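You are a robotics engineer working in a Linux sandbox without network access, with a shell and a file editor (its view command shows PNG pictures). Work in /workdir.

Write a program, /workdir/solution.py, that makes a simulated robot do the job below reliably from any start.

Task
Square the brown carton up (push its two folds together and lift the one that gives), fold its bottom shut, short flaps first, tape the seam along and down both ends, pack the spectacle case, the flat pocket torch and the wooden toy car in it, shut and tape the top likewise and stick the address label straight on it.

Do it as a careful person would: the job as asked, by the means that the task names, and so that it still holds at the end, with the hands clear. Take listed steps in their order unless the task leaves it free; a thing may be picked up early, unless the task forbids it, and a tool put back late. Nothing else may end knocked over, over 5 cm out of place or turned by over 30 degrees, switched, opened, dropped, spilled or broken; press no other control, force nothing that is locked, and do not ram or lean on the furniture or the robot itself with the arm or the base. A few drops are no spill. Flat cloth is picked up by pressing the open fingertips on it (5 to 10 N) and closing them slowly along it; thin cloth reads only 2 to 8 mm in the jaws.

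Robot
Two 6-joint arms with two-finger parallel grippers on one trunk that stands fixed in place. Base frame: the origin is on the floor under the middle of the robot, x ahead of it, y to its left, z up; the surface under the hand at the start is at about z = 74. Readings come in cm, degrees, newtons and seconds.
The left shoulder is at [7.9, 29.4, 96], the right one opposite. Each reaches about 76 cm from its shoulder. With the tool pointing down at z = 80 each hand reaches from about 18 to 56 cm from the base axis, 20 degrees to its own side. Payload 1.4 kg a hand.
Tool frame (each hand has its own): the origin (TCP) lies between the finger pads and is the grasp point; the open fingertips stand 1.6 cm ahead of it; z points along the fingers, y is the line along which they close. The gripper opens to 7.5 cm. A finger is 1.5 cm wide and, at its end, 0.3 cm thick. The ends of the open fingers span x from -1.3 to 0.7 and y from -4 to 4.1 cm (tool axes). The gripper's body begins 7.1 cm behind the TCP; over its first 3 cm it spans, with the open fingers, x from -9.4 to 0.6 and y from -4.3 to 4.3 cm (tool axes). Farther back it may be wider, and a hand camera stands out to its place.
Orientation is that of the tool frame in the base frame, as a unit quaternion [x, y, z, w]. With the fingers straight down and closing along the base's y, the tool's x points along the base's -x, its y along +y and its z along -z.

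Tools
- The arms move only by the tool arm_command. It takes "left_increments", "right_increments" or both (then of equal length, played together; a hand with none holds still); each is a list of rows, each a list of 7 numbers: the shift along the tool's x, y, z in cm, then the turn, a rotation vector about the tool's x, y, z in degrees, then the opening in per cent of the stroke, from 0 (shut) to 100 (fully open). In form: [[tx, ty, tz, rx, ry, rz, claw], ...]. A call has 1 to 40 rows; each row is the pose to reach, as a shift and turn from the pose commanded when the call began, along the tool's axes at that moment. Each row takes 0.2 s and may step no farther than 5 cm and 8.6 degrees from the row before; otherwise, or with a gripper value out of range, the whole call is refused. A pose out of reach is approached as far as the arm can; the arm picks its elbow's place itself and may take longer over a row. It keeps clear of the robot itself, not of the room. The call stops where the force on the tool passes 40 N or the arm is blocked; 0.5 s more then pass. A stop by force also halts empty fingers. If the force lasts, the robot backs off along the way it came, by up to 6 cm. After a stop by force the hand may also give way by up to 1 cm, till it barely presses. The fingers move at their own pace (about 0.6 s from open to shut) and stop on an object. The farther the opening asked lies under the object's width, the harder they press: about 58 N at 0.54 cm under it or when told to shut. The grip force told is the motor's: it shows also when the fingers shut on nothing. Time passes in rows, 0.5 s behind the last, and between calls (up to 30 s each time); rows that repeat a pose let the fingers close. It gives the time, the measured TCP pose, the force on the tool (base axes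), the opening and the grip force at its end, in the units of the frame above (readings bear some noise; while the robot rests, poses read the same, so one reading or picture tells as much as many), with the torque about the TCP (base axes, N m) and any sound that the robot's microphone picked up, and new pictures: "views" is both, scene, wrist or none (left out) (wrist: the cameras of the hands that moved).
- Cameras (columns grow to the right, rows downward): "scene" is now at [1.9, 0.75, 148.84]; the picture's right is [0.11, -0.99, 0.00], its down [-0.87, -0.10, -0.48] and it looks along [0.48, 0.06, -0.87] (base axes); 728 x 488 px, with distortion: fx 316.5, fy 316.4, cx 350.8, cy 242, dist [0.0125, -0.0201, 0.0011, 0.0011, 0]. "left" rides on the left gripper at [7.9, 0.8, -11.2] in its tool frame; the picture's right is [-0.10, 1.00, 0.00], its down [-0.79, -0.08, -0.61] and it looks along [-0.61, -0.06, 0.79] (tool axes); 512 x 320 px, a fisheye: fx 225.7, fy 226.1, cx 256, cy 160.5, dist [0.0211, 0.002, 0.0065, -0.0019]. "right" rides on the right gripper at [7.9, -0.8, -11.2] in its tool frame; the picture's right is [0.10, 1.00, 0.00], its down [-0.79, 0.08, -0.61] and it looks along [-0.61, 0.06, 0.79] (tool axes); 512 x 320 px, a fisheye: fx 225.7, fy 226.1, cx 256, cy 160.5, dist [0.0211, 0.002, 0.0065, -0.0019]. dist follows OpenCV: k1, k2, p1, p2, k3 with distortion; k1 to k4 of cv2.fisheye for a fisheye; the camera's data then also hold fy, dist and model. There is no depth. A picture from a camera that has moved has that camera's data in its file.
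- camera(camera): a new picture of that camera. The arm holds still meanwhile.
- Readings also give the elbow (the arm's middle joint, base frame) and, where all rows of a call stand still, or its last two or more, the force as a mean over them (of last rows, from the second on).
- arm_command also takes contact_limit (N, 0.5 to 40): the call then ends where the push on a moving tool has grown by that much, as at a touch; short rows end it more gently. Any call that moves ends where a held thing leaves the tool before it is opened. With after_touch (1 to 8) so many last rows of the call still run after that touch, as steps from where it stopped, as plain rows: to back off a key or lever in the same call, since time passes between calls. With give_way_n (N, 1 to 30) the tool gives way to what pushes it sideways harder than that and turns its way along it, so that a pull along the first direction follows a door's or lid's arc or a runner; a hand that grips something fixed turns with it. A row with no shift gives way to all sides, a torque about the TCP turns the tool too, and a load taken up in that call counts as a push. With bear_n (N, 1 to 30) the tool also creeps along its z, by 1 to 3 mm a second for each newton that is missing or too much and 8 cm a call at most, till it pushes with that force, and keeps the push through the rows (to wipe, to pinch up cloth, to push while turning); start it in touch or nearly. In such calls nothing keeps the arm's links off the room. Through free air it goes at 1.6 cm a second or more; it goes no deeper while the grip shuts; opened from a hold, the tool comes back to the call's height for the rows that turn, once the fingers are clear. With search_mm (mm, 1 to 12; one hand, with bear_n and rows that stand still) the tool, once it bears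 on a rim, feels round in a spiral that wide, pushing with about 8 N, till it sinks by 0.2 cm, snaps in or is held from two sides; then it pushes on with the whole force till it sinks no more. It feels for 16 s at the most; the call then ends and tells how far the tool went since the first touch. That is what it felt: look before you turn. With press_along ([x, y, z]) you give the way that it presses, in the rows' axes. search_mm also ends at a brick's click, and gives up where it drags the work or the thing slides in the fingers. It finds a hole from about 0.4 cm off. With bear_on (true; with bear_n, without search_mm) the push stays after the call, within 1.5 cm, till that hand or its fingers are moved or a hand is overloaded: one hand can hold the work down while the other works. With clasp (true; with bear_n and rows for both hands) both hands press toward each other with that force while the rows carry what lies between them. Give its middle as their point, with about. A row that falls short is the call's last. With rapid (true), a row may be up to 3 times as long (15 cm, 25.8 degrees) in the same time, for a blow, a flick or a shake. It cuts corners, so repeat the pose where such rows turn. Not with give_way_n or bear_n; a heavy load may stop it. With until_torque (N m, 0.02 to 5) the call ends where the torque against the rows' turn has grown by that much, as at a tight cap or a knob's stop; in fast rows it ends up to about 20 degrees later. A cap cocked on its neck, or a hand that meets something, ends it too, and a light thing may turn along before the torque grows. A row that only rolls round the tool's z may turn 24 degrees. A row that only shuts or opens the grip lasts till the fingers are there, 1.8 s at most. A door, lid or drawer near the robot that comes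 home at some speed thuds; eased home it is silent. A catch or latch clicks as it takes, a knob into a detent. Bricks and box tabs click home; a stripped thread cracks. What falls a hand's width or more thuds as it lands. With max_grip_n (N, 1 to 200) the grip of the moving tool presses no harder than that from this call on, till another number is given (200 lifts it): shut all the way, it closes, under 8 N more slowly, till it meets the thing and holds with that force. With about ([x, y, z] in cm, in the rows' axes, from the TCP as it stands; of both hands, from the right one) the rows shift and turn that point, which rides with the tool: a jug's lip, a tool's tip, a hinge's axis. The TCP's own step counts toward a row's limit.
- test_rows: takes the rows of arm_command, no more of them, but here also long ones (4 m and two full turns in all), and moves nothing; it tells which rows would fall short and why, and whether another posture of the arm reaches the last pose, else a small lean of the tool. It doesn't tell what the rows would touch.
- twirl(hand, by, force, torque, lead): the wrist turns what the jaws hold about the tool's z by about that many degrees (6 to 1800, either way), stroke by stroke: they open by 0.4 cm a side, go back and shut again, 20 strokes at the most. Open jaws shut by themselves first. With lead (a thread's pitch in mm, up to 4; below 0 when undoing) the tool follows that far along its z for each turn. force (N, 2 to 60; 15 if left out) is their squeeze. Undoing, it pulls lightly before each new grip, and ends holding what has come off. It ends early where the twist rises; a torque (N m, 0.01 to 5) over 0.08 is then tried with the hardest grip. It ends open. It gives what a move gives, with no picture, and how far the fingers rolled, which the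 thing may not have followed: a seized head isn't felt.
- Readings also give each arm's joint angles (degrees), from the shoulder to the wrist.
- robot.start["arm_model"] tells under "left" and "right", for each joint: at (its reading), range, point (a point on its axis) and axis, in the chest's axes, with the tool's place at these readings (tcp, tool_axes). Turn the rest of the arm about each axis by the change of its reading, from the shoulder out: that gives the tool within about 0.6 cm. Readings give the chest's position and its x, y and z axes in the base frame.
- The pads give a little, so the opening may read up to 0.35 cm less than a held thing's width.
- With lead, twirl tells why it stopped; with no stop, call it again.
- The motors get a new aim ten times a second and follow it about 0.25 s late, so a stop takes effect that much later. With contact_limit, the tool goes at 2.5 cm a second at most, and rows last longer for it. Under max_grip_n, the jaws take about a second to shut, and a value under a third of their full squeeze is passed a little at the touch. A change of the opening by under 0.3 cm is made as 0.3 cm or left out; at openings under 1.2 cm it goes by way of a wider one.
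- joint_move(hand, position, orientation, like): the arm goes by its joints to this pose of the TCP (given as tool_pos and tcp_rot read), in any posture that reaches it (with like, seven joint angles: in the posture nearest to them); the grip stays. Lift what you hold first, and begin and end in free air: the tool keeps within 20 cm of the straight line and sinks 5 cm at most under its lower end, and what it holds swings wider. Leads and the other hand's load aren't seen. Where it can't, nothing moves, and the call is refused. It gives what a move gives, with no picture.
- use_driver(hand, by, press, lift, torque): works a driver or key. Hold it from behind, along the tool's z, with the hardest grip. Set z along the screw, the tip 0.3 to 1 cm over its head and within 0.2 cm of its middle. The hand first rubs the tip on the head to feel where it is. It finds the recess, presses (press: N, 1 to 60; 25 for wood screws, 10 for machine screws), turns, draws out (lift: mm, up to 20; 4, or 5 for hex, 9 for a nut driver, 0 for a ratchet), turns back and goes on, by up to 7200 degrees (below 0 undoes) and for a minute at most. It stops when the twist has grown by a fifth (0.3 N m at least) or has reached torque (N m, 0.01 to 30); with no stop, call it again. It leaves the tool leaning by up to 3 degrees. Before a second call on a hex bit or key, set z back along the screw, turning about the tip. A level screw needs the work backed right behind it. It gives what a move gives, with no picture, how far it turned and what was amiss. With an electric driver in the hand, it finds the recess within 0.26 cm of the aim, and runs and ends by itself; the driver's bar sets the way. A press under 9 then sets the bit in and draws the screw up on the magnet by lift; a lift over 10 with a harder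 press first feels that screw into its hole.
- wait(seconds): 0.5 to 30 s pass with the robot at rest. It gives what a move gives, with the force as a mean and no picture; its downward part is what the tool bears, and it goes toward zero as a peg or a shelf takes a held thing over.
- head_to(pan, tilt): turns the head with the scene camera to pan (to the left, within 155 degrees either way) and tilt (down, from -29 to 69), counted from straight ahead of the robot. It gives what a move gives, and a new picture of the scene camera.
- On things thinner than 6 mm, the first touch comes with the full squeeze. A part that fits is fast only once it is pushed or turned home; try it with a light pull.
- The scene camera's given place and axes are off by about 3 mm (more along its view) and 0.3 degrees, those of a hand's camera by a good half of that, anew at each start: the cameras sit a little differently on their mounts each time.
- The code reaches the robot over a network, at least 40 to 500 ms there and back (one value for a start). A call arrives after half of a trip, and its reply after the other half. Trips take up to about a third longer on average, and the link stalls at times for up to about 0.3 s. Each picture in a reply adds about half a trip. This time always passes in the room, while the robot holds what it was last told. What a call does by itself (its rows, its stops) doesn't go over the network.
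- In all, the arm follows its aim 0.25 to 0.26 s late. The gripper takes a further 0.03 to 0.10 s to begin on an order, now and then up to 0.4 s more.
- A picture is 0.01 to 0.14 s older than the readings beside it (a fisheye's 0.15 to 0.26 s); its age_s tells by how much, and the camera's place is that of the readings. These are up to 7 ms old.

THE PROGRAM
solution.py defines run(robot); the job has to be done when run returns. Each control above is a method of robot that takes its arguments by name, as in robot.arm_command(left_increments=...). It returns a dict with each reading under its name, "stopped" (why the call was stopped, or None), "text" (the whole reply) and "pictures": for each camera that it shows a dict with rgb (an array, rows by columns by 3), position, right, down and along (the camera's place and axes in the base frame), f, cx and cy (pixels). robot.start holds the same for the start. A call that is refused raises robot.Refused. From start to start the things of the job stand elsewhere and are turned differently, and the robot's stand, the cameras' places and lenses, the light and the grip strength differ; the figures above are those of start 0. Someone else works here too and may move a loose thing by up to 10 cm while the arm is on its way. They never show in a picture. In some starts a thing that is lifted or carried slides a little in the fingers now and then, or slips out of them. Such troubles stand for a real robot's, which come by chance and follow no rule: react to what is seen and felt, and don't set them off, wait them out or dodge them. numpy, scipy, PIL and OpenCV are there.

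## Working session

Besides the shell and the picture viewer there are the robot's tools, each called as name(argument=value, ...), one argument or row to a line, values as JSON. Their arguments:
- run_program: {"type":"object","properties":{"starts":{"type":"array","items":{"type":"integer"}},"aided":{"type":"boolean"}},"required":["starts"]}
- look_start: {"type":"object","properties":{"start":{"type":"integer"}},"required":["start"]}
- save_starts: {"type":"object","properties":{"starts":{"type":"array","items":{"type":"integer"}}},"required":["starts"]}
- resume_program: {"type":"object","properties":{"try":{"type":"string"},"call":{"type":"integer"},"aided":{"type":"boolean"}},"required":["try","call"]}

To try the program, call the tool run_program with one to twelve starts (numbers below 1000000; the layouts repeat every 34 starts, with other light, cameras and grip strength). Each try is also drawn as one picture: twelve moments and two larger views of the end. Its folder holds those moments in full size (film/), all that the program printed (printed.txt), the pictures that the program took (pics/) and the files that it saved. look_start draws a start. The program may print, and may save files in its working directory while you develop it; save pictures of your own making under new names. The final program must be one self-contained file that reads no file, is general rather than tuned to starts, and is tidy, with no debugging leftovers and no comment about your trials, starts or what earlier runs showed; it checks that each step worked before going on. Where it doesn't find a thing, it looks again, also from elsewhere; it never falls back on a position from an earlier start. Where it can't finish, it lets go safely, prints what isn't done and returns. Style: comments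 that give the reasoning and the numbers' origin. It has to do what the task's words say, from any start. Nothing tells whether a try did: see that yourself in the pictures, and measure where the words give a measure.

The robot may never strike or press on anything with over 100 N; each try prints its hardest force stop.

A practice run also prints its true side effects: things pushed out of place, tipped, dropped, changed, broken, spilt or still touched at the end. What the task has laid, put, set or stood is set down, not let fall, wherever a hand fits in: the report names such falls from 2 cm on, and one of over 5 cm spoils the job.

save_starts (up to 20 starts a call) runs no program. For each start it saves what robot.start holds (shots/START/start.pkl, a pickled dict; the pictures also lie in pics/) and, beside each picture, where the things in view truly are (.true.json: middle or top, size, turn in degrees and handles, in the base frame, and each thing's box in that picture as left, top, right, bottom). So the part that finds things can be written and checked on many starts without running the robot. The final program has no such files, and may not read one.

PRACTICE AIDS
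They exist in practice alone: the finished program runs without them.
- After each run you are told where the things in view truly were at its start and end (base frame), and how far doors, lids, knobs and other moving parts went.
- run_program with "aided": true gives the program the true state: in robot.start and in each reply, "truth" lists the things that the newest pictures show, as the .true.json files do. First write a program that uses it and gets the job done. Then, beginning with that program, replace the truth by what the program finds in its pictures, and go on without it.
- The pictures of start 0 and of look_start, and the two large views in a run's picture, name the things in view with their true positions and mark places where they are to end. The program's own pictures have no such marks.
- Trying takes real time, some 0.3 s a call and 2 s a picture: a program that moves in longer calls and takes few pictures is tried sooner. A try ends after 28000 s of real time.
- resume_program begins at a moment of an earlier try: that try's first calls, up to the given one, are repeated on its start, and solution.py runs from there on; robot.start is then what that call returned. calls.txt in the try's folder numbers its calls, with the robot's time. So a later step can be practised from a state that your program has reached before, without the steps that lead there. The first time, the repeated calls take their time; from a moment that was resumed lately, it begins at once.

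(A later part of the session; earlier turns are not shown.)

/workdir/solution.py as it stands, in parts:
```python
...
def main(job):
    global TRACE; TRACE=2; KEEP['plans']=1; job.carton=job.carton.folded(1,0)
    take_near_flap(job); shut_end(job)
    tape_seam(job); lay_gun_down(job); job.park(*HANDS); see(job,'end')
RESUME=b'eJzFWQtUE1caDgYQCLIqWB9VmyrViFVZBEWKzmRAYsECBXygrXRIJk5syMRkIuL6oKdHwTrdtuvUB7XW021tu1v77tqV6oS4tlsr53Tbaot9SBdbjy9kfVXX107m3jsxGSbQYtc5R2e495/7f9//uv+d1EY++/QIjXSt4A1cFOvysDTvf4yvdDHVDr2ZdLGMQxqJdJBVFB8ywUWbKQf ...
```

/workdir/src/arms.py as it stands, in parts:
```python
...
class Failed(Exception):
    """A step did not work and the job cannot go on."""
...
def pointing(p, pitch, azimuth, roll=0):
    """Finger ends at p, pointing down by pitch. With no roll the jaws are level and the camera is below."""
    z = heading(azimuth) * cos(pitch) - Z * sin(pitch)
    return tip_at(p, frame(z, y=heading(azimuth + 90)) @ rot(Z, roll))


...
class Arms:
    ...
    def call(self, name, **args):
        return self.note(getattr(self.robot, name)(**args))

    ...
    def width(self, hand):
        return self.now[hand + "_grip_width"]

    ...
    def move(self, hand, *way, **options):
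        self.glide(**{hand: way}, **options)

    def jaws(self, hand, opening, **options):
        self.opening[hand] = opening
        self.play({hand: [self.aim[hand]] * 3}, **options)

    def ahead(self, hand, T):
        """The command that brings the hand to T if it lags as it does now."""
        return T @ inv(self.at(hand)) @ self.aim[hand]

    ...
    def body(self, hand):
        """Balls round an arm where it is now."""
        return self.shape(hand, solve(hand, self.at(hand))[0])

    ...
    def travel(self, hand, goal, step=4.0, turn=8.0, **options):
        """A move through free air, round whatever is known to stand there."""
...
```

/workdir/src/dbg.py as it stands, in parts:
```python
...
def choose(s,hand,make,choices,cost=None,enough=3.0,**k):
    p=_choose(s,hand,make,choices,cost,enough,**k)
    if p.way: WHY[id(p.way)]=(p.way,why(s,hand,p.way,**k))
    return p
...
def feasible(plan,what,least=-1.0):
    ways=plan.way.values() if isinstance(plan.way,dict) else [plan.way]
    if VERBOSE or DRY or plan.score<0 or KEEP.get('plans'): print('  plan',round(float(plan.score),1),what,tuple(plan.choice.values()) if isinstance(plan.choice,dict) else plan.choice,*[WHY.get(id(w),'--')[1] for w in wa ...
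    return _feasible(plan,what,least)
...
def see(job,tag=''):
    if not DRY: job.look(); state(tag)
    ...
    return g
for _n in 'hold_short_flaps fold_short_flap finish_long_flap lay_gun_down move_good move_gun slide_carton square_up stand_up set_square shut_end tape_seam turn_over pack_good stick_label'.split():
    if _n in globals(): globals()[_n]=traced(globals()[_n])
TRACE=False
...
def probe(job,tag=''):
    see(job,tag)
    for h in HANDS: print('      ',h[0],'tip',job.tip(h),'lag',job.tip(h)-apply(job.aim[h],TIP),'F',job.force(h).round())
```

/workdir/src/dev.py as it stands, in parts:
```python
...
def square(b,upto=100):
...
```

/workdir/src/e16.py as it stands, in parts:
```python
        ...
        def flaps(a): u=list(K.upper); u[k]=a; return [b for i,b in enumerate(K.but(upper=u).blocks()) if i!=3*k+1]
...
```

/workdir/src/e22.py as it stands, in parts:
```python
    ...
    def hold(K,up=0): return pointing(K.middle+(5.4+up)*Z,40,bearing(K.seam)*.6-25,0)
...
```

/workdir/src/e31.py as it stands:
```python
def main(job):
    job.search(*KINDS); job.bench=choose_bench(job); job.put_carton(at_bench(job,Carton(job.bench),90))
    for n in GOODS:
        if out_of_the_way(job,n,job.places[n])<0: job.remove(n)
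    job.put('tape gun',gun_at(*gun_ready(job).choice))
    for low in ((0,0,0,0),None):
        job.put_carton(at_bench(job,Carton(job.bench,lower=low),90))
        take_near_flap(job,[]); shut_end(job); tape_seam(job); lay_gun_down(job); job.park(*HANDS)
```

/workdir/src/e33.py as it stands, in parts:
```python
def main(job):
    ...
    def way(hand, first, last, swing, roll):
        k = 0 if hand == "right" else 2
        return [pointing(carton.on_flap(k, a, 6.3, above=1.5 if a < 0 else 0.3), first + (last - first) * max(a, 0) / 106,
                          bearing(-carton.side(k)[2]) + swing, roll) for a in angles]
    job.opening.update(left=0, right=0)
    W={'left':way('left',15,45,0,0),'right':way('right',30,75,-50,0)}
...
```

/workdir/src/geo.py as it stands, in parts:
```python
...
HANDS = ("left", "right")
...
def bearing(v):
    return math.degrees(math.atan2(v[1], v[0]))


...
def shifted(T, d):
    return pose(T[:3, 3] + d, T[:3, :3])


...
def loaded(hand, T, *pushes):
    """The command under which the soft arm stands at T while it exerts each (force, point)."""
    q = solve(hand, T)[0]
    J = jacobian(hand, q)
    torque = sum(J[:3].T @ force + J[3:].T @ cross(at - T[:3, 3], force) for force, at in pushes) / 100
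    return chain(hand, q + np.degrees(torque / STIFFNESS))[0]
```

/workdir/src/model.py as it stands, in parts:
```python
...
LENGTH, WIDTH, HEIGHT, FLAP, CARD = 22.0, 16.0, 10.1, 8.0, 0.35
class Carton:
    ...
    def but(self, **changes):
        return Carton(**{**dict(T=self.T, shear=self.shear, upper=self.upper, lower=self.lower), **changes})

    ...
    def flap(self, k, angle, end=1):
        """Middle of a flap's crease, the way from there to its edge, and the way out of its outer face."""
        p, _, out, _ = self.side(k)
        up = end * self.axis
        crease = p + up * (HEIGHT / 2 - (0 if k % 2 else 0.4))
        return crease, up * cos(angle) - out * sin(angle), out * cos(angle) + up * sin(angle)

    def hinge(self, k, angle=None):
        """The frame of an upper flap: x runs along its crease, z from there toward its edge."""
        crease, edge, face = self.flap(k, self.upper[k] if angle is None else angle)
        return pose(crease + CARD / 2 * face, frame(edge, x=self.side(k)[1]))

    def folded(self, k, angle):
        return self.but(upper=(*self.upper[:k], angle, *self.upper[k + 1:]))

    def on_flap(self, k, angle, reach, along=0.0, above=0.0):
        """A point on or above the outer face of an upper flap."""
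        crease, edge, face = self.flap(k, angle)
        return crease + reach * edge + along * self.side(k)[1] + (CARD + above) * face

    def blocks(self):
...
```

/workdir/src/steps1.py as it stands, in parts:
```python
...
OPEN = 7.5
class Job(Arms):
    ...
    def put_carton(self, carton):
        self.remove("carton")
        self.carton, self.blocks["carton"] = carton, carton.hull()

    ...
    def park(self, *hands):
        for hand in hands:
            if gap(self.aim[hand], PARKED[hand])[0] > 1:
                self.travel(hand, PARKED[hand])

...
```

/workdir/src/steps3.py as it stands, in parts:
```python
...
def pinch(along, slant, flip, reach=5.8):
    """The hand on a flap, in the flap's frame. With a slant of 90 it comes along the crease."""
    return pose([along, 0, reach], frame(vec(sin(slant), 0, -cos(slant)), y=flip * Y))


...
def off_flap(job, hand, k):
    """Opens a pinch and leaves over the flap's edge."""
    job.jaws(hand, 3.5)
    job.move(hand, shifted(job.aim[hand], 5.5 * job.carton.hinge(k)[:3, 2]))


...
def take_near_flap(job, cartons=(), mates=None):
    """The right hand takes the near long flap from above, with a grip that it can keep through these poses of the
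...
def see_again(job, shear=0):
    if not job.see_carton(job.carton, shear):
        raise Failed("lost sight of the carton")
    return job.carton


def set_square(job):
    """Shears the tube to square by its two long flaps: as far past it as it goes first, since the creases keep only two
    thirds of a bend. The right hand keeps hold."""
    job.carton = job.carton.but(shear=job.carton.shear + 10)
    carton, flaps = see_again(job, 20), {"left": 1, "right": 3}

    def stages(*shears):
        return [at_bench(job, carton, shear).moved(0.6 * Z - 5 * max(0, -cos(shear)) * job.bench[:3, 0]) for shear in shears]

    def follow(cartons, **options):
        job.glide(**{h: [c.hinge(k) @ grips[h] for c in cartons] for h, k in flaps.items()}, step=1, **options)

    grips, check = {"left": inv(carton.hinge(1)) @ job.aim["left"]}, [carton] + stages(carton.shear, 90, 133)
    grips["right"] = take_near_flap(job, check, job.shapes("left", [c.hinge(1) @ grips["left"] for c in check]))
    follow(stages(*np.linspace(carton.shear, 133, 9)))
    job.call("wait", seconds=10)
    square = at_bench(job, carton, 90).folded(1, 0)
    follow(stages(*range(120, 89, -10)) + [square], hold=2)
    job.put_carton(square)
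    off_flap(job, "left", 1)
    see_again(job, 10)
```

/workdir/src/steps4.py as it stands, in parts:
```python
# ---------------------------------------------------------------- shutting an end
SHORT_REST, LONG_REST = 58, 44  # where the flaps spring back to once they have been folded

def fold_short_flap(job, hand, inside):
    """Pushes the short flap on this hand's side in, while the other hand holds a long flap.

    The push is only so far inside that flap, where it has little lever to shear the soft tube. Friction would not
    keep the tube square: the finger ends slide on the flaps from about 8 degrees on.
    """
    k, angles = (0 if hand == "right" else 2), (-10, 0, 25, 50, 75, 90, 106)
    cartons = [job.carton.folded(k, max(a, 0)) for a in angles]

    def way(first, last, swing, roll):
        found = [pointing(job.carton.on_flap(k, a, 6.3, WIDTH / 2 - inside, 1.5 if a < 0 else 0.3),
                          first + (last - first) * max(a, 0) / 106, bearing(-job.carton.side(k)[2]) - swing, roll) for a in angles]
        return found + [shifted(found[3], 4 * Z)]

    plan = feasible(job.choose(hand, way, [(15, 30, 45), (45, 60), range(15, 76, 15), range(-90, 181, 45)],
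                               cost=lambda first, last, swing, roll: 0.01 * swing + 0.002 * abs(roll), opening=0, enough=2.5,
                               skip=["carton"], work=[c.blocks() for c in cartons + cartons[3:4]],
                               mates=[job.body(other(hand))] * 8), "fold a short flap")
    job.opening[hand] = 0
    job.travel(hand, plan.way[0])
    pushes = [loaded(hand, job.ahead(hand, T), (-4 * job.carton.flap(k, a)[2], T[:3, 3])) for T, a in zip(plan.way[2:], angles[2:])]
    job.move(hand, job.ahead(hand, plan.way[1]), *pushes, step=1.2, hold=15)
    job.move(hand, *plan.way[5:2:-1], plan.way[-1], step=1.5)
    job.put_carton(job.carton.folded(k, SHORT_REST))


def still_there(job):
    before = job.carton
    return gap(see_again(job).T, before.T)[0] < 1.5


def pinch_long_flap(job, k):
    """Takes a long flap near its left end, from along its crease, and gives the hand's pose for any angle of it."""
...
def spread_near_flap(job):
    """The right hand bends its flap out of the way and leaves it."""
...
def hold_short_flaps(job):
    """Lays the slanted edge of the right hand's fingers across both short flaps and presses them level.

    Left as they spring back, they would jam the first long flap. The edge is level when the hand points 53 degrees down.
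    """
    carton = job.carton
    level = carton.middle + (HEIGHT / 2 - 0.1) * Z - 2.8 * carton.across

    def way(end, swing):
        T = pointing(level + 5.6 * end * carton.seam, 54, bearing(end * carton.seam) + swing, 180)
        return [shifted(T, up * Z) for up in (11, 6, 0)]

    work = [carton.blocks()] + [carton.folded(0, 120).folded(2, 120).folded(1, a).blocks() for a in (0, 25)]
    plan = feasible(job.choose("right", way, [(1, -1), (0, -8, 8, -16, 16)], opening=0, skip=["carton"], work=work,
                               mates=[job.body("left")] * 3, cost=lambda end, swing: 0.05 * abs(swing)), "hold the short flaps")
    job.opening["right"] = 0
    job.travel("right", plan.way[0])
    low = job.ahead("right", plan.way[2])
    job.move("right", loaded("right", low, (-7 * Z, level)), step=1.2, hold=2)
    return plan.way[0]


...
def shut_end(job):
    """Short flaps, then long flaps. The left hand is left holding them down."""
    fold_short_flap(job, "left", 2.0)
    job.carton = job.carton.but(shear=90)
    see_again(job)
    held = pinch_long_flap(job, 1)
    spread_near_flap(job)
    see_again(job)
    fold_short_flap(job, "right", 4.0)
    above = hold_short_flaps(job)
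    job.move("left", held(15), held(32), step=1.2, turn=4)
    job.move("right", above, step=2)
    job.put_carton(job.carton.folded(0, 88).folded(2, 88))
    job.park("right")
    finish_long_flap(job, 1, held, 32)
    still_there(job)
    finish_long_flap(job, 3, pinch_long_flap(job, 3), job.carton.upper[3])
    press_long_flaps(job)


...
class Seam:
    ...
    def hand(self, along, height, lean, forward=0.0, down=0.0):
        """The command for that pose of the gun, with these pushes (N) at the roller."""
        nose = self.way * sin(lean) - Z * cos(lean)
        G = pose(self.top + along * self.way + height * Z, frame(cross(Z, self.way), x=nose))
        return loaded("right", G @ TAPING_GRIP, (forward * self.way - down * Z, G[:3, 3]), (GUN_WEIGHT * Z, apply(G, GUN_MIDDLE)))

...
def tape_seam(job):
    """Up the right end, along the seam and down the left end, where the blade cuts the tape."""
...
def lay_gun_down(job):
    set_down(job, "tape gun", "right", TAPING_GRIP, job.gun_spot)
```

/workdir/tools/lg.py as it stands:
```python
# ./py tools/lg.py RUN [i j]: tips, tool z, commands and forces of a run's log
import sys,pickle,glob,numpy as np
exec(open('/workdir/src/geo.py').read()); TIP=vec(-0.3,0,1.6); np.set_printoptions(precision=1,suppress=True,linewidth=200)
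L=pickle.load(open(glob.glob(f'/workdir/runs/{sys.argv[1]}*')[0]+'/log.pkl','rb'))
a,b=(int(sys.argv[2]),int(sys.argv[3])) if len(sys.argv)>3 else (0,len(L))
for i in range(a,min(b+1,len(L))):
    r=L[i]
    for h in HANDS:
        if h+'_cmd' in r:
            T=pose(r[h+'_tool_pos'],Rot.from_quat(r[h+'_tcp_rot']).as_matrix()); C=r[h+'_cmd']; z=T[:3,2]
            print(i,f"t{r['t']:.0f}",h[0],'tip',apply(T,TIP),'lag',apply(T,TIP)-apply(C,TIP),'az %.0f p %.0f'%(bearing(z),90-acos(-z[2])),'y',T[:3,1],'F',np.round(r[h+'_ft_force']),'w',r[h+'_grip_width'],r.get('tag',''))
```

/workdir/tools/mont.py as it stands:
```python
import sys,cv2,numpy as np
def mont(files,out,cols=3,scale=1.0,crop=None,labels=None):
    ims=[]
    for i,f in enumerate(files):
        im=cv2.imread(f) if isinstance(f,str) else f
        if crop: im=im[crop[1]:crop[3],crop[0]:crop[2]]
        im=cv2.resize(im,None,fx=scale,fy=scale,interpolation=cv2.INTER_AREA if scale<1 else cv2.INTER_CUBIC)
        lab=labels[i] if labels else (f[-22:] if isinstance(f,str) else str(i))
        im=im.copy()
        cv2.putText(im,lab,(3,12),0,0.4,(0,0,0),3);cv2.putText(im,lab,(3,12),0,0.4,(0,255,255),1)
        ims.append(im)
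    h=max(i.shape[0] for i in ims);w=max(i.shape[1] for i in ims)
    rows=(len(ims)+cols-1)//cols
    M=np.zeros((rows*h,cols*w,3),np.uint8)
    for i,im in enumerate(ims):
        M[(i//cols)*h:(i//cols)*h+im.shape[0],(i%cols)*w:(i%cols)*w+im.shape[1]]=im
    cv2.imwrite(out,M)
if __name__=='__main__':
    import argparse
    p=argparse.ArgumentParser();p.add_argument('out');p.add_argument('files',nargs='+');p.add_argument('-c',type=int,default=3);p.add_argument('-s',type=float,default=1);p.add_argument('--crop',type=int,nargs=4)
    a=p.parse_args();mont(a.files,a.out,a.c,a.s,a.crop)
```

```bash
cd /workdir && ./show 050 200 70
```

```text
## 050_start3
  plan 1.6 take the near flap (8, 30, 1) r work10/ball3@2=2.4
  plan 1.1 fold a short flap (15, 45, 15, -90) l mate@7=1.4
   TRUTH  [41.7, -24.7, 88.8] -66.0 88 walls 76 104 76 bot 4 0 -3 -1 top -1 1 0 -
== fold_short_flap #7 t132 cpu1
   seen [ 51.3 -23.   87. ] -67 90 moved [ 4.5 -1.6] err [ 2.1 -1.5 -1.8] -1 true shear [75.8] tilt 88
  plan 0.9 take a long flap (80, -1) l work4/ball3@4=1.0
FAILED Failed('missed a long flap') ['shut_end:1645', 'pinch_long_flap:1574']
```

```bash
cd /workdir && ./py tools/lg.py 050 0 8 | cut -c1-150; ./py tools/lg.py 049 0 8 | cut -c1-150;  ls runs/050_start3/film | tr '\n' ' '; ./py tools/mont.py view/a.png $(ls runs/050_start3/film/*.png | sed -n 4,7p) -c 2 -s 1.5 --crop 150 0 560 280
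```

```text
1 t113 r tip [ 43.9 -32.4 101.5] lag [ 0.2  0.1 -0.1] az -60 p 61 y [0.9 0.5 0. ] F [ 2. -0.  1.] w 7.49 
2 t114 r tip [ 43.7 -32.3  96.6] lag [ 0.   0.1 -0.1] az -61 p 61 y [ 0.9  0.5 -0. ] F [2. 0. 0.] w 7.49 
3 t116 r tip [ 43.7 -32.4  96.6] lag [ 0.   0.1 -0.1] az -61 p 60 y [ 0.9  0.5 -0. ] F [ 2. -0. -1.] w 0.26 
4 t122 l tip [ 34.8 -11.3  97.4] lag [ 0.1  0.1 -0.2] az -82 p 15 y [-0.   0.3 -1. ] F [-0. -0.  1.] w 0.0 
5 t129 l tip [ 35.  -19.2  92.2] lag [-2.8 -0.   3. ] az -96 p 44 y [-0.1  0.7 -0.7] F [-8. 22. 23.] w 0.0 
6 t132 l tip [ 36.1 -16.6  96.7] lag [-1.4  1.6 -3.5] az -86 p 37 y [-0.1  0.6 -0.8] F [-4.  8. -6.] w 0.0 
1 t113 r tip [ 41.9 -29.  101.6] lag [ 0.2 -0.  -0.1] az -60 p 60 y [0.9 0.5 0. ] F [3. 0. 1.] w 7.49 
2 t114 r tip [ 41.8 -28.8  96.7] lag [ 0.1  0.1 -0. ] az -61 p 61 y [ 0.9  0.5 -0. ] F [ 1. -0.  0.] w 7.49 
3 t116 r tip [ 41.8 -28.9  96.6] lag [ 0.1  0.  -0.1] az -61 p 60 y [ 0.9  0.5 -0. ] F [0. 0. 0.] w 0.26 
4 t122 l tip [ 34.8 -11.3  97.4] lag [ 0.1  0.2 -0.2] az -97 p 15 y [ 0.7  0.1 -0.7] F [-3.  0.  0.] w 0.0 
5 t129 l tip [ 38.2 -20.2  90.5] lag [ 0.3 -0.9  1. ] az -98 p 45 y [ 0.8  0.4 -0.5] F [-2.  2.  3.] w 0.0 
6 t131 l tip [ 37.7 -18.3  99.8] lag [ 0.2 -0.1 -0.4] az -97 p 29 y [ 0.8  0.3 -0.6] F [-1.  0. -2.] w 0.0 
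00_108s.png 01_114s.png 02_114s.png 03_122s.png 04_129s.png 05_129s.png 06_132s.png 07_132s.png 08_132s.png 09_141s.png 10_141s.png 11_141s.png 
```

View /workdir/view/a.png

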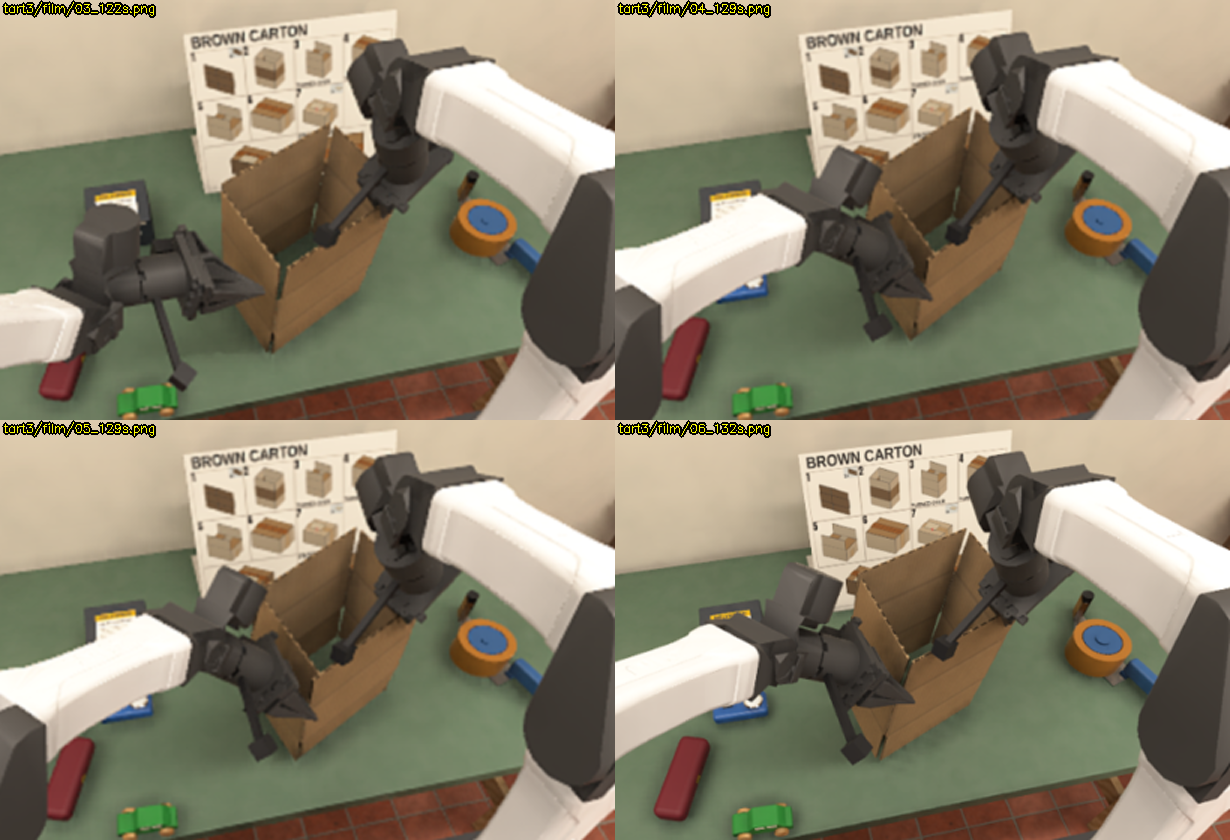

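```bash
cd /workdir && python3 - <<'E'
s=open('src/steps3.py').read()
s=s.replace('''    thirds of a bend. The right hand keeps hold."""''','''    thirds of a bend."""''')
s=s.replace('''    off_flap(job, "left", 1)
    see_again(job, 10)
''','''    for hand, k in flaps.items():
        off_flap(job, hand, k)
    job.park("left")
    see_again(job, 10)


def lock_square(job):
    """Takes the right short flap by its edge and bends it in. Between the long flaps it keeps the tube square.

    A push could not begin this: the finger ends slide on the flaps from about 8 degrees on, and the tube shears away.
    """
    carton = job.carton

    def way(last, *choice):
        held = [carton.hinge(0, share * last) @ pinch(*choice, reach=7.2) for share in (0, 0.3, 0.55, 0.8, 1)]
        return [shifted(held[0], 4.5 * Z)] + held

    work = [carton.but(shear=90).folded(0, 90).blocks()] * 6
    plan = feasible(job.choose("right", way, [(60, 55, 50, 45), (-3, -1.5, 0, 1.5, 3), range(-30, 31, 10), (1, -1)], enough=2.0,
                               opening=[OPEN] * 2 + [0.4] * 4, skip=["carton"], work=work,
                               cost=lambda last, along, slant, flip: 0.1 * (60 - last)), "bend a short flap")
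    job.opening["right"] = OPEN
    job.travel("right", plan.way[0])
    job.move("right", job.ahead("right", plan.way[1]), step=1.5)
    job.jaws("right", 0)
    if job.width("right") < 0.12:
        raise Failed("missed the short flap")
    job.move("right", *plan.way[2:], step=1.2, turn=4)
    job.call("wait", seconds=12)
    if TRACE: probe(job, 'bent')
    job.move("right", *plan.way[4:2:-1], step=1.2, turn=5)
    job.put_carton(carton.but(shear=90).folded(0, 0.55 * plan.choice[0]))
    off_flap(job, "right", 0)
    see_again(job, 6)
''')
open('src/steps3.py','w').write(s)
s=open('src/steps4.py').read()
s=s.replace('''    fold_short_flap(job, "left", 2.0)
    job.carton = job.carton.but(shear=90)
    see_again(job)
''','''    take_near_flap(job)
    see_again(job)
    fold_short_flap(job, "left", 3.8)
    job.carton = job.carton.but(shear=90)
    see_again(job)
''')
s=s.replace('''    The push is only so far inside that flap, where it has little lever to shear the soft tube. Friction would not
    keep the tube square: the finger ends slide on the flaps from about 8 degrees on.
''','''    The push is only so far inside that flap, where it has little lever to shear or turn the carton.
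''')
s=s.replace("cartons = [job.carton.folded(k, max(a, 0)) for a in angles]","cartons = [job.carton.folded(k, max(a, job.carton.upper[k])) for a in angles]")
s=s.replace('''    k, angles = (0 if hand == "right" else 2), (-10, 0, 25, 50, 75, 90, 106)
''','''    k = 0 if hand == "right" else 2
    start = max(job.carton.upper[k] - 8, 0)
    angles = (start - 10, start, 30, 50, 75, 90, 106)
''')
s=s.replace("1.5 if a < 0 else 0.3)","1.5 if a < start else 0.3)")
open('src/steps4.py','w').write(s)
s=open('src/e31.py').read()
s=s.replace("take_near_flap(job,[]); shut_end(job);","low and lock_square(job); shut_end(job);")
open('src/e31.py','w').write(s)
s=open('src/dbg.py').read()
s=s.replace("'hold_short_flaps ","'lock_square hold_short_flaps ")
open('src/dbg.py','w').write(s)
E
cat > src/e32.py <<'E'
def main(job):
    global TRACE; TRACE=2; KEEP['plans']=1; job.carton=job.carton.folded(1,0)
    lock_square(job); shut_end(job)
    tape_seam(job); lay_gun_down(job); job.park(*HANDS); see(job,'end')
E
./build e31; LIM=5 ./py tools/dry.py -v 3 | grep -v '==' | head -8;  ./build e32 044_start3 "moved tape gun"
```

```text
3: t419 calls 156 cpu 5 bench 46 -20 -55 moves 0
   plan 1.5 bend a short flap (55, -1.5, 30, 1) r work10/ball25@5=2.2
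   plan 1.6 take the near flap (8, 30, 1) r work10/ball10@2=2.4
   plan 2.3 fold a short flap (15, 45, 15, -45) l mate@7=2.9
   plan 0.9 take a long flap (80, -1) l work4/ball3@4=1.0
   plan 1.7 fold a short flap (30, 45, 75, -45) r work10/ball26@6=2.5
   plan 3.0 hold the short flaps (1, 0) r q3=72@0=3.1
   plan 0.8 take a long flap (80, 1) l work4/ball6@4=0.9resume try 044_start3 call 45 (logidx 45)
```

resume_program(
  try="044_start3",
  call=45,
  aided=true,
)

```text
start 3: the program ran to its end; ended at 173 s after 26 calls; force stops 0; side effects: lost carton left bottom is still touched; lost carton front bottom is still touched; picture: runs/051_start3/film.png
truly, at the start (base frame, cm): brown carton middle [47.0, -17.0, 74.2], turned -90.0 degrees; spectacle case middle [41.6, 19.4, 75.7], turned -20.0 degrees; brown carton inside top [42.5, -17.0, 82.3], turned -90.0 degrees; flat pocket torch middle [54.1, 8.8, 75.5], turned -91.0 degrees; wooden toy car middle [31.1, 7.2, 75.9], turned 86.0 degrees; address label middle [66.5, 8.0, 81.5], turned -90.0 degrees; brown carton front bottom flap middle [37.9, -17.0, 74.2], turned to 0.0 degrees (shut 90.0, open 0.0); brown carton left bottom flap middle [38.3, -14.0, 74.8], turned to 0.0 degrees (shut 90.0, open 0.0); brown carton back bottom flap middle [37.9, -33.0, 75.1], turned to 0.0 degrees (shut 90.0, open 0.0); brown carton left wall middle [47.0, -14.0, 74.8], turned to 2.0 degrees (shut 90.0, open 0.0); brown carton back wall middle [47.0, -33.0, 75.1], turned to 178.0 degrees (shut 90.0, open 0.0); brown carton left top flap middle [55.7, -14.0, 74.8], turned to 0.0 degrees (shut 90.0, open 0.0); brown carton front top flap middle [56.1, -17.0, 74.2], turned to 0.0 degrees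 (shut 90.0, open 0.0); brown carton back top flap middle [56.1, -33.0, 75.1], turned to 0.0 degrees (shut 90.0, open 0.0)
truly, at the end (base frame, cm): brown carton middle [40.2, -23.4, 87.5], turned -68.0 degrees; brown carton inside top [47.7, -20.5, 92.1], turned -68.0 degrees; brown carton left bottom flap middle [43.3, -17.1, 96.5], turned to 3.4 degrees (shut 90.0, open 0.0); brown carton front bottom flap middle [40.1, -23.7, 96.7], turned to -1.0 degrees (shut 90.0, open 0.0); brown carton right bottom flap middle [51.6, -37.1, 95.9], turned to 8.7 degrees (shut 90.0, open 0.0); brown carton back bottom flap middle [55.0, -30.8, 96.5], turned to -5.2 degrees (shut 90.0, open 0.0); brown carton left wall middle [43.4, -16.7, 87.8], turned to 40.3 degrees (shut 90.0, open 0.0); brown carton right wall middle [51.4, -37.4, 87.2], turned to 40.3 degrees (shut 90.0, open 0.0); brown carton back wall middle [54.7, -30.7, 87.4], turned to 139.7 degrees (shut 90.0, open 0.0); brown carton left top flap middle [43.5, -16.3, 79.0], turned to -0.8 degrees (shut 90.0, open 0.0); brown carton front top flap middle [40.3, -23.1, 78.4], turned to 1.3 degrees (shut 90.0, open 0.0); brown carton right top flap middle [51.5, -37.1, 78.5], turned to 0.8 degrees (shut 90.0, open 0.0); brown carton back top flap middle [54.7, -30.4, 78.3], turned to 0.1 degrees (shut 90.0, open 0.0); blue tape gun middle [48.9, -63.3, 76.9], turned 16.0 degrees; carton leaflet middle [84.9, -31.0, 87.3], turned -90.0 degrees
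truly, parts that move: brown carton front bottom flap turns from 90 (shut) to 0 (open) degrees: 0 at the start, -3.8 to 0 on the way, -1 at the end; brown carton left bottom flap turns from 90 (shut) to 0 (open) degrees: 0 at the start, -0.2 to 3.4 on the way, 3.4 at the end; brown carton back bottom flap turns from 90 (shut) to 0 (open) degrees: 0 at the start, -7.2 to 0 on the way, -5.2 at the end; brown carton left wall turns from 90 (shut) to 0 (open) degrees: 2 at the start, 2 to 84.4 on the way, 40.3 at the end; brown carton back wall turns from 90 (shut) to 0 (open) degrees: 178 at the start, 95.6 to 178 on the way, 139.7 at the end; brown carton left top flap turns from 90 (shut) to 0 (open) degrees: 0 at the start, -0.8 to 0 on the way, -0.8 at the end; brown carton front top flap turns from 90 (shut) to 0 (open) degrees: 0 at the start, -1.1 to 1.3 on the way, 1.3 at the end; brown carton back top flap turns from 90 (shut) to 0 (open) degrees: 0 at the start, -0.1 to 1.7 on the way, 0.1 at the end
```

```bash
cd /workdir && ./show 051 200 70
```

```text
## 051_start3
  plan 1.3 bend a short flap (55, -3, 30, 1) r work10/ball25@5=1.8
   TRUTH bent [39.5, -23.9, 87.1] -64.0 88 walls 84 96 84 bot 0 54 -1 -4 top -1 1 -1 1
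       l tip [  9.5  54.4 102.1] lag [ 0.   0.  -0.2] F [0. 0. 0.]
       r tip [ 48.5 -27.4  95.4] lag [-0.  -0.1  0.1] F [ 0. -0.  4.]
   seen [ 47.9 -20.7  87. ] -65 84 moved [1.1 0.7] err [ 0.1  0.3 -0. ] 0 true shear [84.0] tilt 90
   TRUTH  [40.1, -23.7, 87.1] -65.0 90 walls 84 96 84 bot 0 30 -1 -1 top - 1 0 2
== lock_square #11 t137 cpu1
  plan 1.5 take the near flap (8, 30, 1) r q3=78@0=2.0
   seen [ 49.  -20.6  87. ] -69 84 moved [1.1 0.1] err [ 0.2 -0.  -0.2] 0 true shear [82.8] tilt 90
  plan 1.8 fold a short flap (15, 45, 15, -90) l reach@6=2.1
   TRUTH  [40.2, -23.4, 87.6] -68.0 89 walls 40 140 40 bot 3 9 -1 -5 top -1 1 1 -
== fold_short_flap #19 t160 cpu2
   carton not seen
   carton not seen
FAILED Failed('lost sight of the carton') ['shut_end:1679', 'see_again:1491']
```

```bash
cd /workdir && python3 - <<'E'
s=open('src/steps3.py').read()
a=s.index('def lock_square')
s=s[:a].rstrip()+'\n'
open('src/steps3.py','w').write(s)
s=open('src/steps4.py').read()
a=s.index('SHORT_REST, LONG_REST'); b=s.index('def still_there')
s=s[:a]+'''LONG_REST = 44  # where the long flaps spring back to
KEPT = 0.57  # the share of a bend that a crease keeps if it has lasted 10 s


def iron(p, azimuth):
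    """Finger ends at p, pointing down so far that the fingers' slanted edge lies level for 11 cm behind them."""
    return pointing(p, 54, azimuth, 180)


def bend_right_flap(job):
    """Takes the right short flap by its edge and bends it in as far as the hand fits between the long flaps.

    A push could not begin this: the finger ends slide on the flaps from about 8 degrees on, and the soft tube shears away.
    """
    carton = job.carton

    def way(last, *choice):
        held = [carton.hinge(0, share * last) @ pinch(*choice, reach=7.2) for share in (0, 0.3, 0.55, 0.8, 1)]
        return [shifted(held[0], 4.5 * Z)] + held

    work = [carton.but(shear=90).folded(0, 90).blocks()] * 6
    plan = feasible(job.choose("right", way, [(55, 50, 45), (-3, -1.5, 0, 1.5, 3), range(-30, 31, 10), (1, -1)], enough=2.0,
                               opening=[OPEN] * 2 + [0.4] * 4, skip=["carton"], work=work,
                               cost=lambda last, along, slant, flip: 0.1 * (55 - last)), "bend a short flap")
    job.opening["right"] = OPEN
    job.travel("right", plan.way[0])
    job.move("right", job.ahead("right", plan.way[1]), step=1.5)
    job.jaws("right", 0)
    if job.width("right") < 0.12:
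        raise Failed("missed the short flap")
    job.move("right", *plan.way[2:], step=1.2, turn=4)
    job.call("wait", seconds=10)
    job.move("right", *plan.way[4:2:-1], step=1.2, turn=5)
    job.put_carton(carton.folded(0, KEPT * plan.choice[0]))
    off_flap(job, "right", 0)


def iron_right_flap(job, last):
    """Presses straight down on the bent flap's edge, which needs no second hand. Down between the walls, the
    flap squares the tube, and it keeps it so."""
    carton, first = job.carton.but(shear=90), job.carton.upper[0]
    angles = (first, first, 50, 70, 88, last)
    tips = [carton.on_flap(0, a, FLAP) + 4.3 * carton.seam + up * Z for a, up in zip(angles, (2.5, -0.7, -0.7, -0.7))]
    tips += [carton.on_flap(0, 88, 4.5), carton.on_flap(0, last, 6)]
    plan = feasible(job.choose("right", lambda swing: [iron(p, bearing(carton.seam) + swing) for p in tips], [(0, -8, 8)],
                               opening=0, skip=["carton"], work=[carton.folded(0, 170).blocks()] * 6,
                               cost=lambda swing: 0.05 * abs(swing)), "press a short flap")
    job.opening["right"] = 0
    job.travel("right", plan.way[0])
    job.move("right", *[job.ahead("right", T) for T in plan.way[1:]], step=1.2)
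    job.call("wait", seconds=10)
    if TRACE: probe(job, 'ironed')
    job.move("right", *plan.way[4::-1], step=1.5)
    job.put_carton(carton.folded(0, KEPT * last))


def push_left_flap(job, last):
    """The left hand pushes its short flap in, close to the near long flap by which the right hand holds the carton."""
    angles = (-10, 0, 25, 50, 75, 90, last)
    cartons = [job.carton.folded(2, max(a, 0)) for a in angles]

    def way(pitch, steeper, swing, roll):
        found = [pointing(job.carton.on_flap(2, a, 6.3, 3.5, 1.5 if a < 0 else 0.3), pitch + steeper * max(a, 0) / last,
                          bearing(job.carton.seam) - swing, roll) for a in angles]
        return found + [shifted(found[3], 4 * Z)]

    plan = feasible(job.choose("left", way, [(15, 30), (15, 30, 45), (0, 15, 30), range(-90, 91, 45)], opening=0, enough=2.5,
                               cost=lambda pitch, steeper, swing, roll: 0.02 * swing + 0.005 * abs(roll), skip=["carton"],
                               work=[c.blocks() for c in cartons + cartons[3:4]], mates=[job.body("right")] * 8), "fold a short flap")
    job.opening["left"] = 0
    job.travel("left", plan.way[0])
    pushes = [loaded("left", job.ahead("left", T), (-4 * job.carton.flap(2, a)[2], T[:3, 3])) for T, a in zip(plan.way[2:], angles[2:])]
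    job.move("left", job.ahead("left", plan.way[1]), *pushes, step=1.2)
    job.call("wait", seconds=5)
    job.move("left", *plan.way[5:2:-1], plan.way[-1], step=1.5)
    job.put_carton(job.carton.folded(2, KEPT * last))


'''+s[b:]
a=s.index('    take_near_flap(job)\n'); b=s.index('    above = hold_short_flaps')
s=s[:a]+'''    bend_right_flap(job)
    see_again(job, 8)
    # The goods leave room for the flaps to go 16 degrees past level.
    last = 106 if job.carton.lower is None else 120
    iron_right_flap(job, last)
    see_again(job)
    take_near_flap(job)
    see_again(job)
    push_left_flap(job, last)
    see_again(job)
    held = pinch_long_flap(job, 1)
    spread_near_flap(job)
    see_again(job)
'''+s[b:]
s=s.replace("T = pointing(level + 5.6 * end * carton.seam, 54, bearing(end * carton.seam) + swing, 180)","T = iron(level + 5.6 * end * carton.seam, bearing(end * carton.seam) + swing)")
s=s.replace(" The edge is level when the hand points 53 degrees down.","")
open('src/steps4.py','w').write(s)
s=open('src/e31.py').read()
s=s.replace("low and lock_square(job); ","")
open('src/e31.py','w').write(s)
s=open('src/dbg.py').read()
s=s.replace("'lock_square hold_short_flaps fold_short_flap ","'bend_right_flap iron_right_flap push_left_flap spread_near_flap hold_short_flaps ")
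open('src/dbg.py','w').write(s)
E
cat > src/e32.py <<'E'
def main(job):
    global TRACE; TRACE=2; KEEP['plans']=1; job.carton=job.carton.folded(1,0)
    shut_end(job)
    tape_seam(job); lay_gun_down(job); job.park(*HANDS); see(job,'end')
E
./build e31; LIM=5 ./py tools/dry.py -v 3 | grep -v '^ *==' | grep -v tip | head -8;  ./build e32 044_start3 "moved tape gun"
```

```text
3: t23 calls 10 cpu 0 bench 46 -20 -55 moves 0
   plan 2.0 bend a short flap (55, -1.5, 30, 1) r work10/ball25@5=2.2
   plan -2.3 press a short flap (0,) r work7/ball24@5=-2.3
   FAILED Failed('found no way to press a short flap') ['shut_end:1697', 'iron_right_flap:1565']resume try 044_start3 call 45 (logidx 45)
```

resume_program(
  try="044_start3",
  call=45,
  aided=true,
)

```text
start 3: the program ran to its end; ended at 138 s after 11 calls; force stops 0; side effects: none; picture: runs/052_start3/film.png
truly, at the start (base frame, cm): brown carton middle [47.0, -17.0, 74.2], turned -90.0 degrees; spectacle case middle [41.6, 19.4, 75.7], turned -20.0 degrees; brown carton inside top [42.5, -17.0, 82.3], turned -90.0 degrees; flat pocket torch middle [54.1, 8.8, 75.5], turned -91.0 degrees; wooden toy car middle [31.1, 7.2, 75.9], turned 86.0 degrees; address label middle [66.5, 8.0, 81.5], turned -90.0 degrees; brown carton front bottom flap middle [37.9, -17.0, 74.2], turned to 0.0 degrees (shut 90.0, open 0.0); brown carton left bottom flap middle [38.3, -14.0, 74.8], turned to 0.0 degrees (shut 90.0, open 0.0); brown carton back bottom flap middle [37.9, -33.0, 75.1], turned to 0.0 degrees (shut 90.0, open 0.0); brown carton left wall middle [47.0, -14.0, 74.8], turned to 2.0 degrees (shut 90.0, open 0.0); brown carton back wall middle [47.0, -33.0, 75.1], turned to 178.0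 degrees (shut 90.0, open 0.0); brown carton left top flap middle [55.7, -14.0, 74.8], turned to 0.0 degrees (shut 90.0, open 0.0); brown carton front top flap middle [56.1, -17.0, 74.2], turned to 0.0 degrees (shut 90.0, open 0.0); brown carton back top flap middle [56.1, -33.0, 75.1], turned to 0.0 degrees (shut 90.0, open 0.0)
truly, at the end (base frame, cm): brown carton middle [40.1, -23.7, 87.1], turned -65.0 degrees; spectacle case middle [41.6, 19.4, 75.7], turned -20.0 degrees; address label middle [66.5, 8.0, 81.5], turned -90.0 degrees; brown carton front bottom flap middle [40.0, -23.7, 96.3], turned to -0.9 degrees (shut 90.0, open 0.0); brown carton right bottom flap middle [51.8, -29.3, 95.3], turned to 30.1 degrees (shut 90.0, open 0.0); brown carton back bottom flap middle [55.7, -18.3, 96.3], turned to -1.4 degrees (shut 90.0, open 0.0); brown carton left bottom flap middle [43.2, -10.8, 95.9], turned to -0.2 degrees (shut 90.0, open 0.0); brown carton right wall middle [52.5, -31.2, 87.1], turned to 83.9 degrees (shut 90.0, open 0.0); brown carton back wall middle [55.6, -18.4, 87.1], turned to 96.1 degrees (shut 90.0, open 0.0); brown carton left wall middle [43.2, -10.8, 87.1], turned to 83.9 degrees (shut 90.0, open 0.0); brown carton front top flap middle [40.1, -23.7, 78.0], turned to -0.5 degrees (shut 90.0, open 0.0); carton leaflet middle [84.9, -31.0, 87.3], turned -90.0 degrees; blue tape gun middle [48.9, -63.3, 76.9], turned 16.0 degrees
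truly, parts that move: brown carton front bottom flap turns from 90 (shut) to 0 (open) degrees: 0 at the start, -0.9 to 0 on the way, -0.9 at the end; brown carton left bottom flap turns from 90 (shut) to 0 (open) degrees: 0 at the start, -0.2 to 0 on the way, -0.2 at the end; brown carton back bottom flap turns from 90 (shut) to 0 (open) degrees: 0 at the start, -3.3 to 0 on the way, -1.4 at the end; brown carton left wall turns from 90 (shut) to 0 (open) degrees: 2 at the start, 2 to 84.9 on the way, 83.9 at the end; brown carton back wall turns from 90 (shut) to 0 (open) degrees: 178 at the start, 95.1 to 178 on the way, 96.1 at the end; brown carton left top flap turns from 90 (shut) to 0 (open) degrees: 0 at the start, 0 to 0 on the way, 0 at the end; brown carton front top flap turns from 90 (shut) to 0 (open) degrees: 0 at the start, -1 to 1.3 on the way, -0.5 at the end; brown carton back top flap turns from 90 (shut) to 0 (open) degrees: 0 at the start, 0 to 1.7 on the way, 1.5 at the end
```

```bash
cd /workdir && ./show 052 170 70
```

```text
## 052_start3
  plan 1.8 bend a short flap (55, -3, 30, 1) r work10/ball25@5=1.8
   TRUTH  [40.1, -23.7, 87.1] -65.0 90 walls 84 96 84 bot 0 30 -1 -1 top - 1 0 2
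== bend_right_flap #9 t134 cpu1
   seen [ 48.  -20.8  87. ] -66 84 moved [1.2 0.6] err [ 0.1  0.3 -0. ] -1 true shear [83.9] tilt 90
  plan -2.3 press a short flap (0,) r work7/ball24@5=-2.3
FAILED Failed('found no way to press a short flap') ['shut_end:1697', 'iron_right_flap:1565']
```

```bash
cd /workdir && python3 - <<'E'
s=open('src/steps4.py').read()
s=s.replace('''def iron(p, azimuth):''','''def iron(p, azimuth, steeper=0):''').replace("return pointing(p, 54, azimuth, 180)","return pointing(p, 54 + steeper, azimuth, 180)")
s=s.replace('''    plan = feasible(job.choose("right", lambda swing: [iron(p, bearing(carton.seam) + swing) for p in tips], [(0, -8, 8)],
                               opening=0, skip=["carton"], work=[carton.folded(0, 170).blocks()] * 6,
                               cost=lambda swing: 0.05 * abs(swing)), "press a short flap")
''','''
    def way(swing, steeper):
        return [iron(p, bearing(carton.seam) + swing, steeper * share) for p, share in zip(tips, (0, 0, 0, 0, 0.4, 1))]

    plan = feasible(job.choose("right", way, [(0, -8, 8), (10, 15, 20)], opening=0, skip=["carton"],
                               work=[carton.folded(0, 170).blocks()] * 6, cost=lambda swing, _: 0.05 * abs(swing)), "press a short flap")
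''')
open('src/steps4.py','w').write(s)
E
./build e31; LIM=5 ./py tools/dry.py -v 3 | grep -v '^ *==' | grep -v tip | head -18
cat > src/e32.py <<'E'
def main(job):
    global TRACE; TRACE=2; KEEP['plans']=1
    if job.carton.upper[0]>10: globals()['bend_right_flap']=lambda job:0
    shut_end(job)
    tape_seam(job); lay_gun_down(job); job.park(*HANDS); see(job,'end')
E
./build e32 052 bend_right_flap
```

```text
3: t432 calls 162 cpu 4 bench 46 -20 -55 moves 0
   plan 2.0 bend a short flap (55, -1.5, 30, 1) r work10/ball25@5=2.2
   plan 2.0 press a short flap (-8, 10) r q3=76@0=2.4
   plan 1.6 take the near flap (8, 30, 1) r work10/ball10@2=2.4
   plan 1.7 fold a short flap (15, 45, 0, -45) l reach@6=1.9
   plan 0.9 take a long flap (80, -1) l work4/ball3@4=1.0
   plan 3.0 hold the short flaps (1, 0) r q3=72@0=3.1
   plan 0.8 take a long flap (80, 1) l work4/ball6@4=0.9
   plan 2.9 press the long flaps (35,) l work4/ball11@1=7.8
   plan 2.4 hold the carton for the tape (6, 20, -95, -45) l mate@1=2.6
   plan 2.0 bend a short flap (55, -3, 10, 1) r q3=77@0=2.1
   plan 2.6 press a short flap (-8, 10) r q5=-100@0=3.4
   plan 1.9 take the near flap (8, 0, 1) r work7/ball3@2=2.1
   plan 2.3 fold a short flap (15, 30, 0, -45) l work7/ball14@6=2.8
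   plan 0.9 take a long flap (80, -1) l work3/ball3@4=1.0
   plan 3.0 hold the short flaps (1, 0) r q5=-102@0=3.1
   plan 0.8 take a long flap (80, 1) l work3/ball6@4=0.9
   plan 2.9 press the long flaps (35,) l wooden toy car@1=6.2resume try 052_start3 call 54 (logidx 9)
```

resume_program(
  try="052_start3",
  call=54,
  aided=true,
)

```text
start 3: the program ran to its end; ended at 219 s after 33 calls; force stops 0; side effects: lost carton back bottom is still touched; lost carton right bottom is still touched; lost carton left bottom is still touched; lost carton front bottom is still touched; picture: runs/053_start3/film.png
truly, at the start (base frame, cm): brown carton middle [47.0, -17.0, 74.2], turned -90.0 degrees; spectacle case middle [41.6, 19.4, 75.7], turned -20.0 degrees; brown carton inside top [42.5, -17.0, 82.3], turned -90.0 degrees; flat pocket torch middle [54.1, 8.8, 75.5], turned -91.0 degrees; wooden toy car middle [31.1, 7.2, 75.9], turned 86.0 degrees; address label middle [66.5, 8.0, 81.5], turned -90.0 degrees; brown carton front bottom flap middle [37.9, -17.0, 74.2], turned to 0.0 degrees (shut 90.0, open 0.0); brown carton left bottom flap middle [38.3, -14.0, 74.8], turned to 0.0 degrees (shut 90.0, open 0.0); brown carton back bottom flap middle [37.9, -33.0, 75.1], turned to 0.0 degrees (shut 90.0, open 0.0); brown carton left wall middle [47.0, -14.0, 74.8], turned to 2.0 degrees (shut 90.0, open 0.0); brown carton back wall middle [47.0, -33.0, 75.1], turned to 178.0 degrees (shut 90.0, open 0.0); brown carton left top flap middle [55.7, -14.0, 74.8], turned to 0.0 degrees (shut 90.0, open 0.0); brown carton front top flap middle [56.1, -17.0, 74.2], turned to 0.0 degrees (shut 90.0, open 0.0); brown carton back top flap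 middle [56.1, -33.0, 75.1], turned to 0.0 degrees (shut 90.0, open 0.0)
truly, at the end (base frame, cm): brown carton middle [41.4, -23.8, 87.2], turned -72.0 degrees; spectacle case middle [41.6, 19.4, 75.7], turned -20.0 degrees; brown carton inside top [49.1, -21.3, 91.6], turned -72.0 degrees; flat pocket torch middle [54.1, 8.8, 75.5], turned -91.0 degrees; brown carton right bottom flap middle [51.5, -28.3, 91.5], turned to 94.4 degrees (shut 90.0, open 0.0); brown carton front bottom flap middle [40.0, -24.2, 96.0], turned to -20.0 degrees (shut 90.0, open 0.0); brown carton back bottom flap middle [56.7, -19.5, 96.3], turned to 6.6 degrees (shut 90.0, open 0.0); brown carton left bottom flap middle [46.9, -14.8, 91.8], turned to 90.5 degrees (shut 90.0, open 0.0); brown carton right wall middle [52.7, -32.2, 87.2], turned to 87.8 degrees (shut 90.0, open 0.0); brown carton left wall middle [45.8, -10.9, 87.1], turned to 87.8 degrees (shut 90.0, open 0.0); brown carton back wall middle [57.1, -19.3, 87.2], turned to 92.2 degrees (shut 90.0, open 0.0); brown carton front top flap middle [41.4, -23.8, 78.0], turned to 1.2 degrees (shut 90.0, open 0.0); brown carton back top flap middle [57.1, -19.4, 78.0], turned to 0.6 degrees (shut 90.0, open 0.0); carton leaflet middle [84.9, -31.0, 87.3], turned -90.0 degrees; blue tape gun middle [48.9, -63.3, 76.9], turned 16.0 degrees
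truly, parts that move: brown carton front bottom flap turns from 90 (shut) to 0 (open) degrees: 0 at the start, -39.9 to 0 on the way, -20 at the end; brown carton left bottom flap turns from 90 (shut) to 0 (open) degrees: 0 at the start, -0.2 to 124.2 on the way, 90.5 at the end; brown carton back bottom flap turns from 90 (shut) to 0 (open) degrees: 0 at the start, -3.3 to 6.6 on the way, 6.6 at the end; brown carton left wall turns from 90 (shut) to 0 (open) degrees: 2 at the start, 2 to 87.8 on the way, 87.8 at the end; brown carton back wall turns from 90 (shut) to 0 (open) degrees: 178 at the start, 92.2 to 178 on the way, 92.2 at the end; brown carton left top flap turns from 90 (shut) to 0 (open) degrees: 0 at the start, -0.7 to 0 on the way, -0.7 at the end; brown carton front top flap turns from 90 (shut) to 0 (open) degrees: 0 at the start, -1 to 1.3 on the way, 1.2 at the end; brown carton back top flap turns from 90 (shut) to 0 (open) degrees: 0 at the start, 0 to 1.7 on the way, 0.6 at the end
```

```bash
cd /workdir && ./show 053 170 70
```

```text
## 053_start3
   seen [ 48.  -20.8  87. ] -66 85 moved [1.2 0.6] err [ 0.1  0.3 -0. ] -1 true shear [83.9] tilt 90
  plan 2.2 press a short flap (0, 10) r q3=77@0=2.2
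   TRUTH ironed [40.4, -23.5, 87.1] -68.0 90 walls 88 92 88 bot 0 111 -1 -2 top -1 1 0 1
       l tip [  9.5  54.4 102.1] lag [ 0.   0.  -0.2] F [-1.  1.  0.]
       r tip [ 50.7 -26.7  89.9] lag [ 0.4 -0.7  0.9] F [ 1. -0.  4.]
   TRUTH  [40.4, -23.6, 87.1] -68.0 90 walls 87 93 87 bot 0 66 -1 -2 top - 1 0 1
== iron_right_flap #7 t156 cpu1
   seen [ 48.4 -20.7  87. ] -69 90 moved [0.4 0.1] err [ 0.3 -0.1 -0. ] -1 true shear [87.4] tilt 90
  plan 1.1 take the near flap (8, 30, 1) r q3=80@0=1.6
   seen [ 50.  -21.1  87. ] -73 90 moved [ 1.6 -0.4] err [ 0.5 -0.2 -0.2] -1 true shear [86.8] tilt 89
  plan 0.9 fold a short flap (15, 30, 15, 0) l mate@6=1.2
   TRUTH  [41.6, -23.6, 87.2] -72.0 90 walls 87 93 87 bot 77 66 -4 -2 top -1 1 0 -
== push_left_flap #17 t184 cpu2
   seen [ 49.7 -21.2  87. ] -74 90 moved [-0.3 -0.1] err [ 0.3  0.1 -0.2] -2 true shear [86.9] tilt 90
  plan 0.9 take a long flap (80, -1) l work4/ball3@4=1.0
   TRUTH  [41.4, -23.7, 87.2] -73.0 90 walls 88 92 88 bot 73 66 -19 1 top -1 - 0 1
== spread_near_flap #26 t197 cpu3
   seen [ 49.5 -21.3  87. ] -74 90 moved [-0.3 -0.1] err [ 0.2  0.2 -0.2] -1 true shear [87.7] tilt 90
  plan -0.5 hold the short flaps (1, 8) r work10/ball22@2=-0.1
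   TRUTH  [41.4, -23.8, 87.2] -72.0 90 walls 88 92 88 bot 89 93 -20 1 top -1 1 0 1
== hold_short_flaps #30 t206 cpu3
#31 t207 l [ 54.4 -11.   97.5] e [2.  0.4 0.7] 26 F [ 2. -2.  2.] w 0.26  left hand out of reach, approached as far as the arm can: row 3 (row 3: the arm would meet the o
#32 t208 r [ 47.7 -26.7  93. ] e [ -0.3   0.1 -11.5] 2 F [1. 0. 6.] w 0.0  right hand out of reach, approached as far as the arm can: row 1 (row 1: the arm would meet the
FAILED Failed('found no free way for the right arm') ['shut_end:1713', 'park:950', 'travel:607', 'route:603']
```

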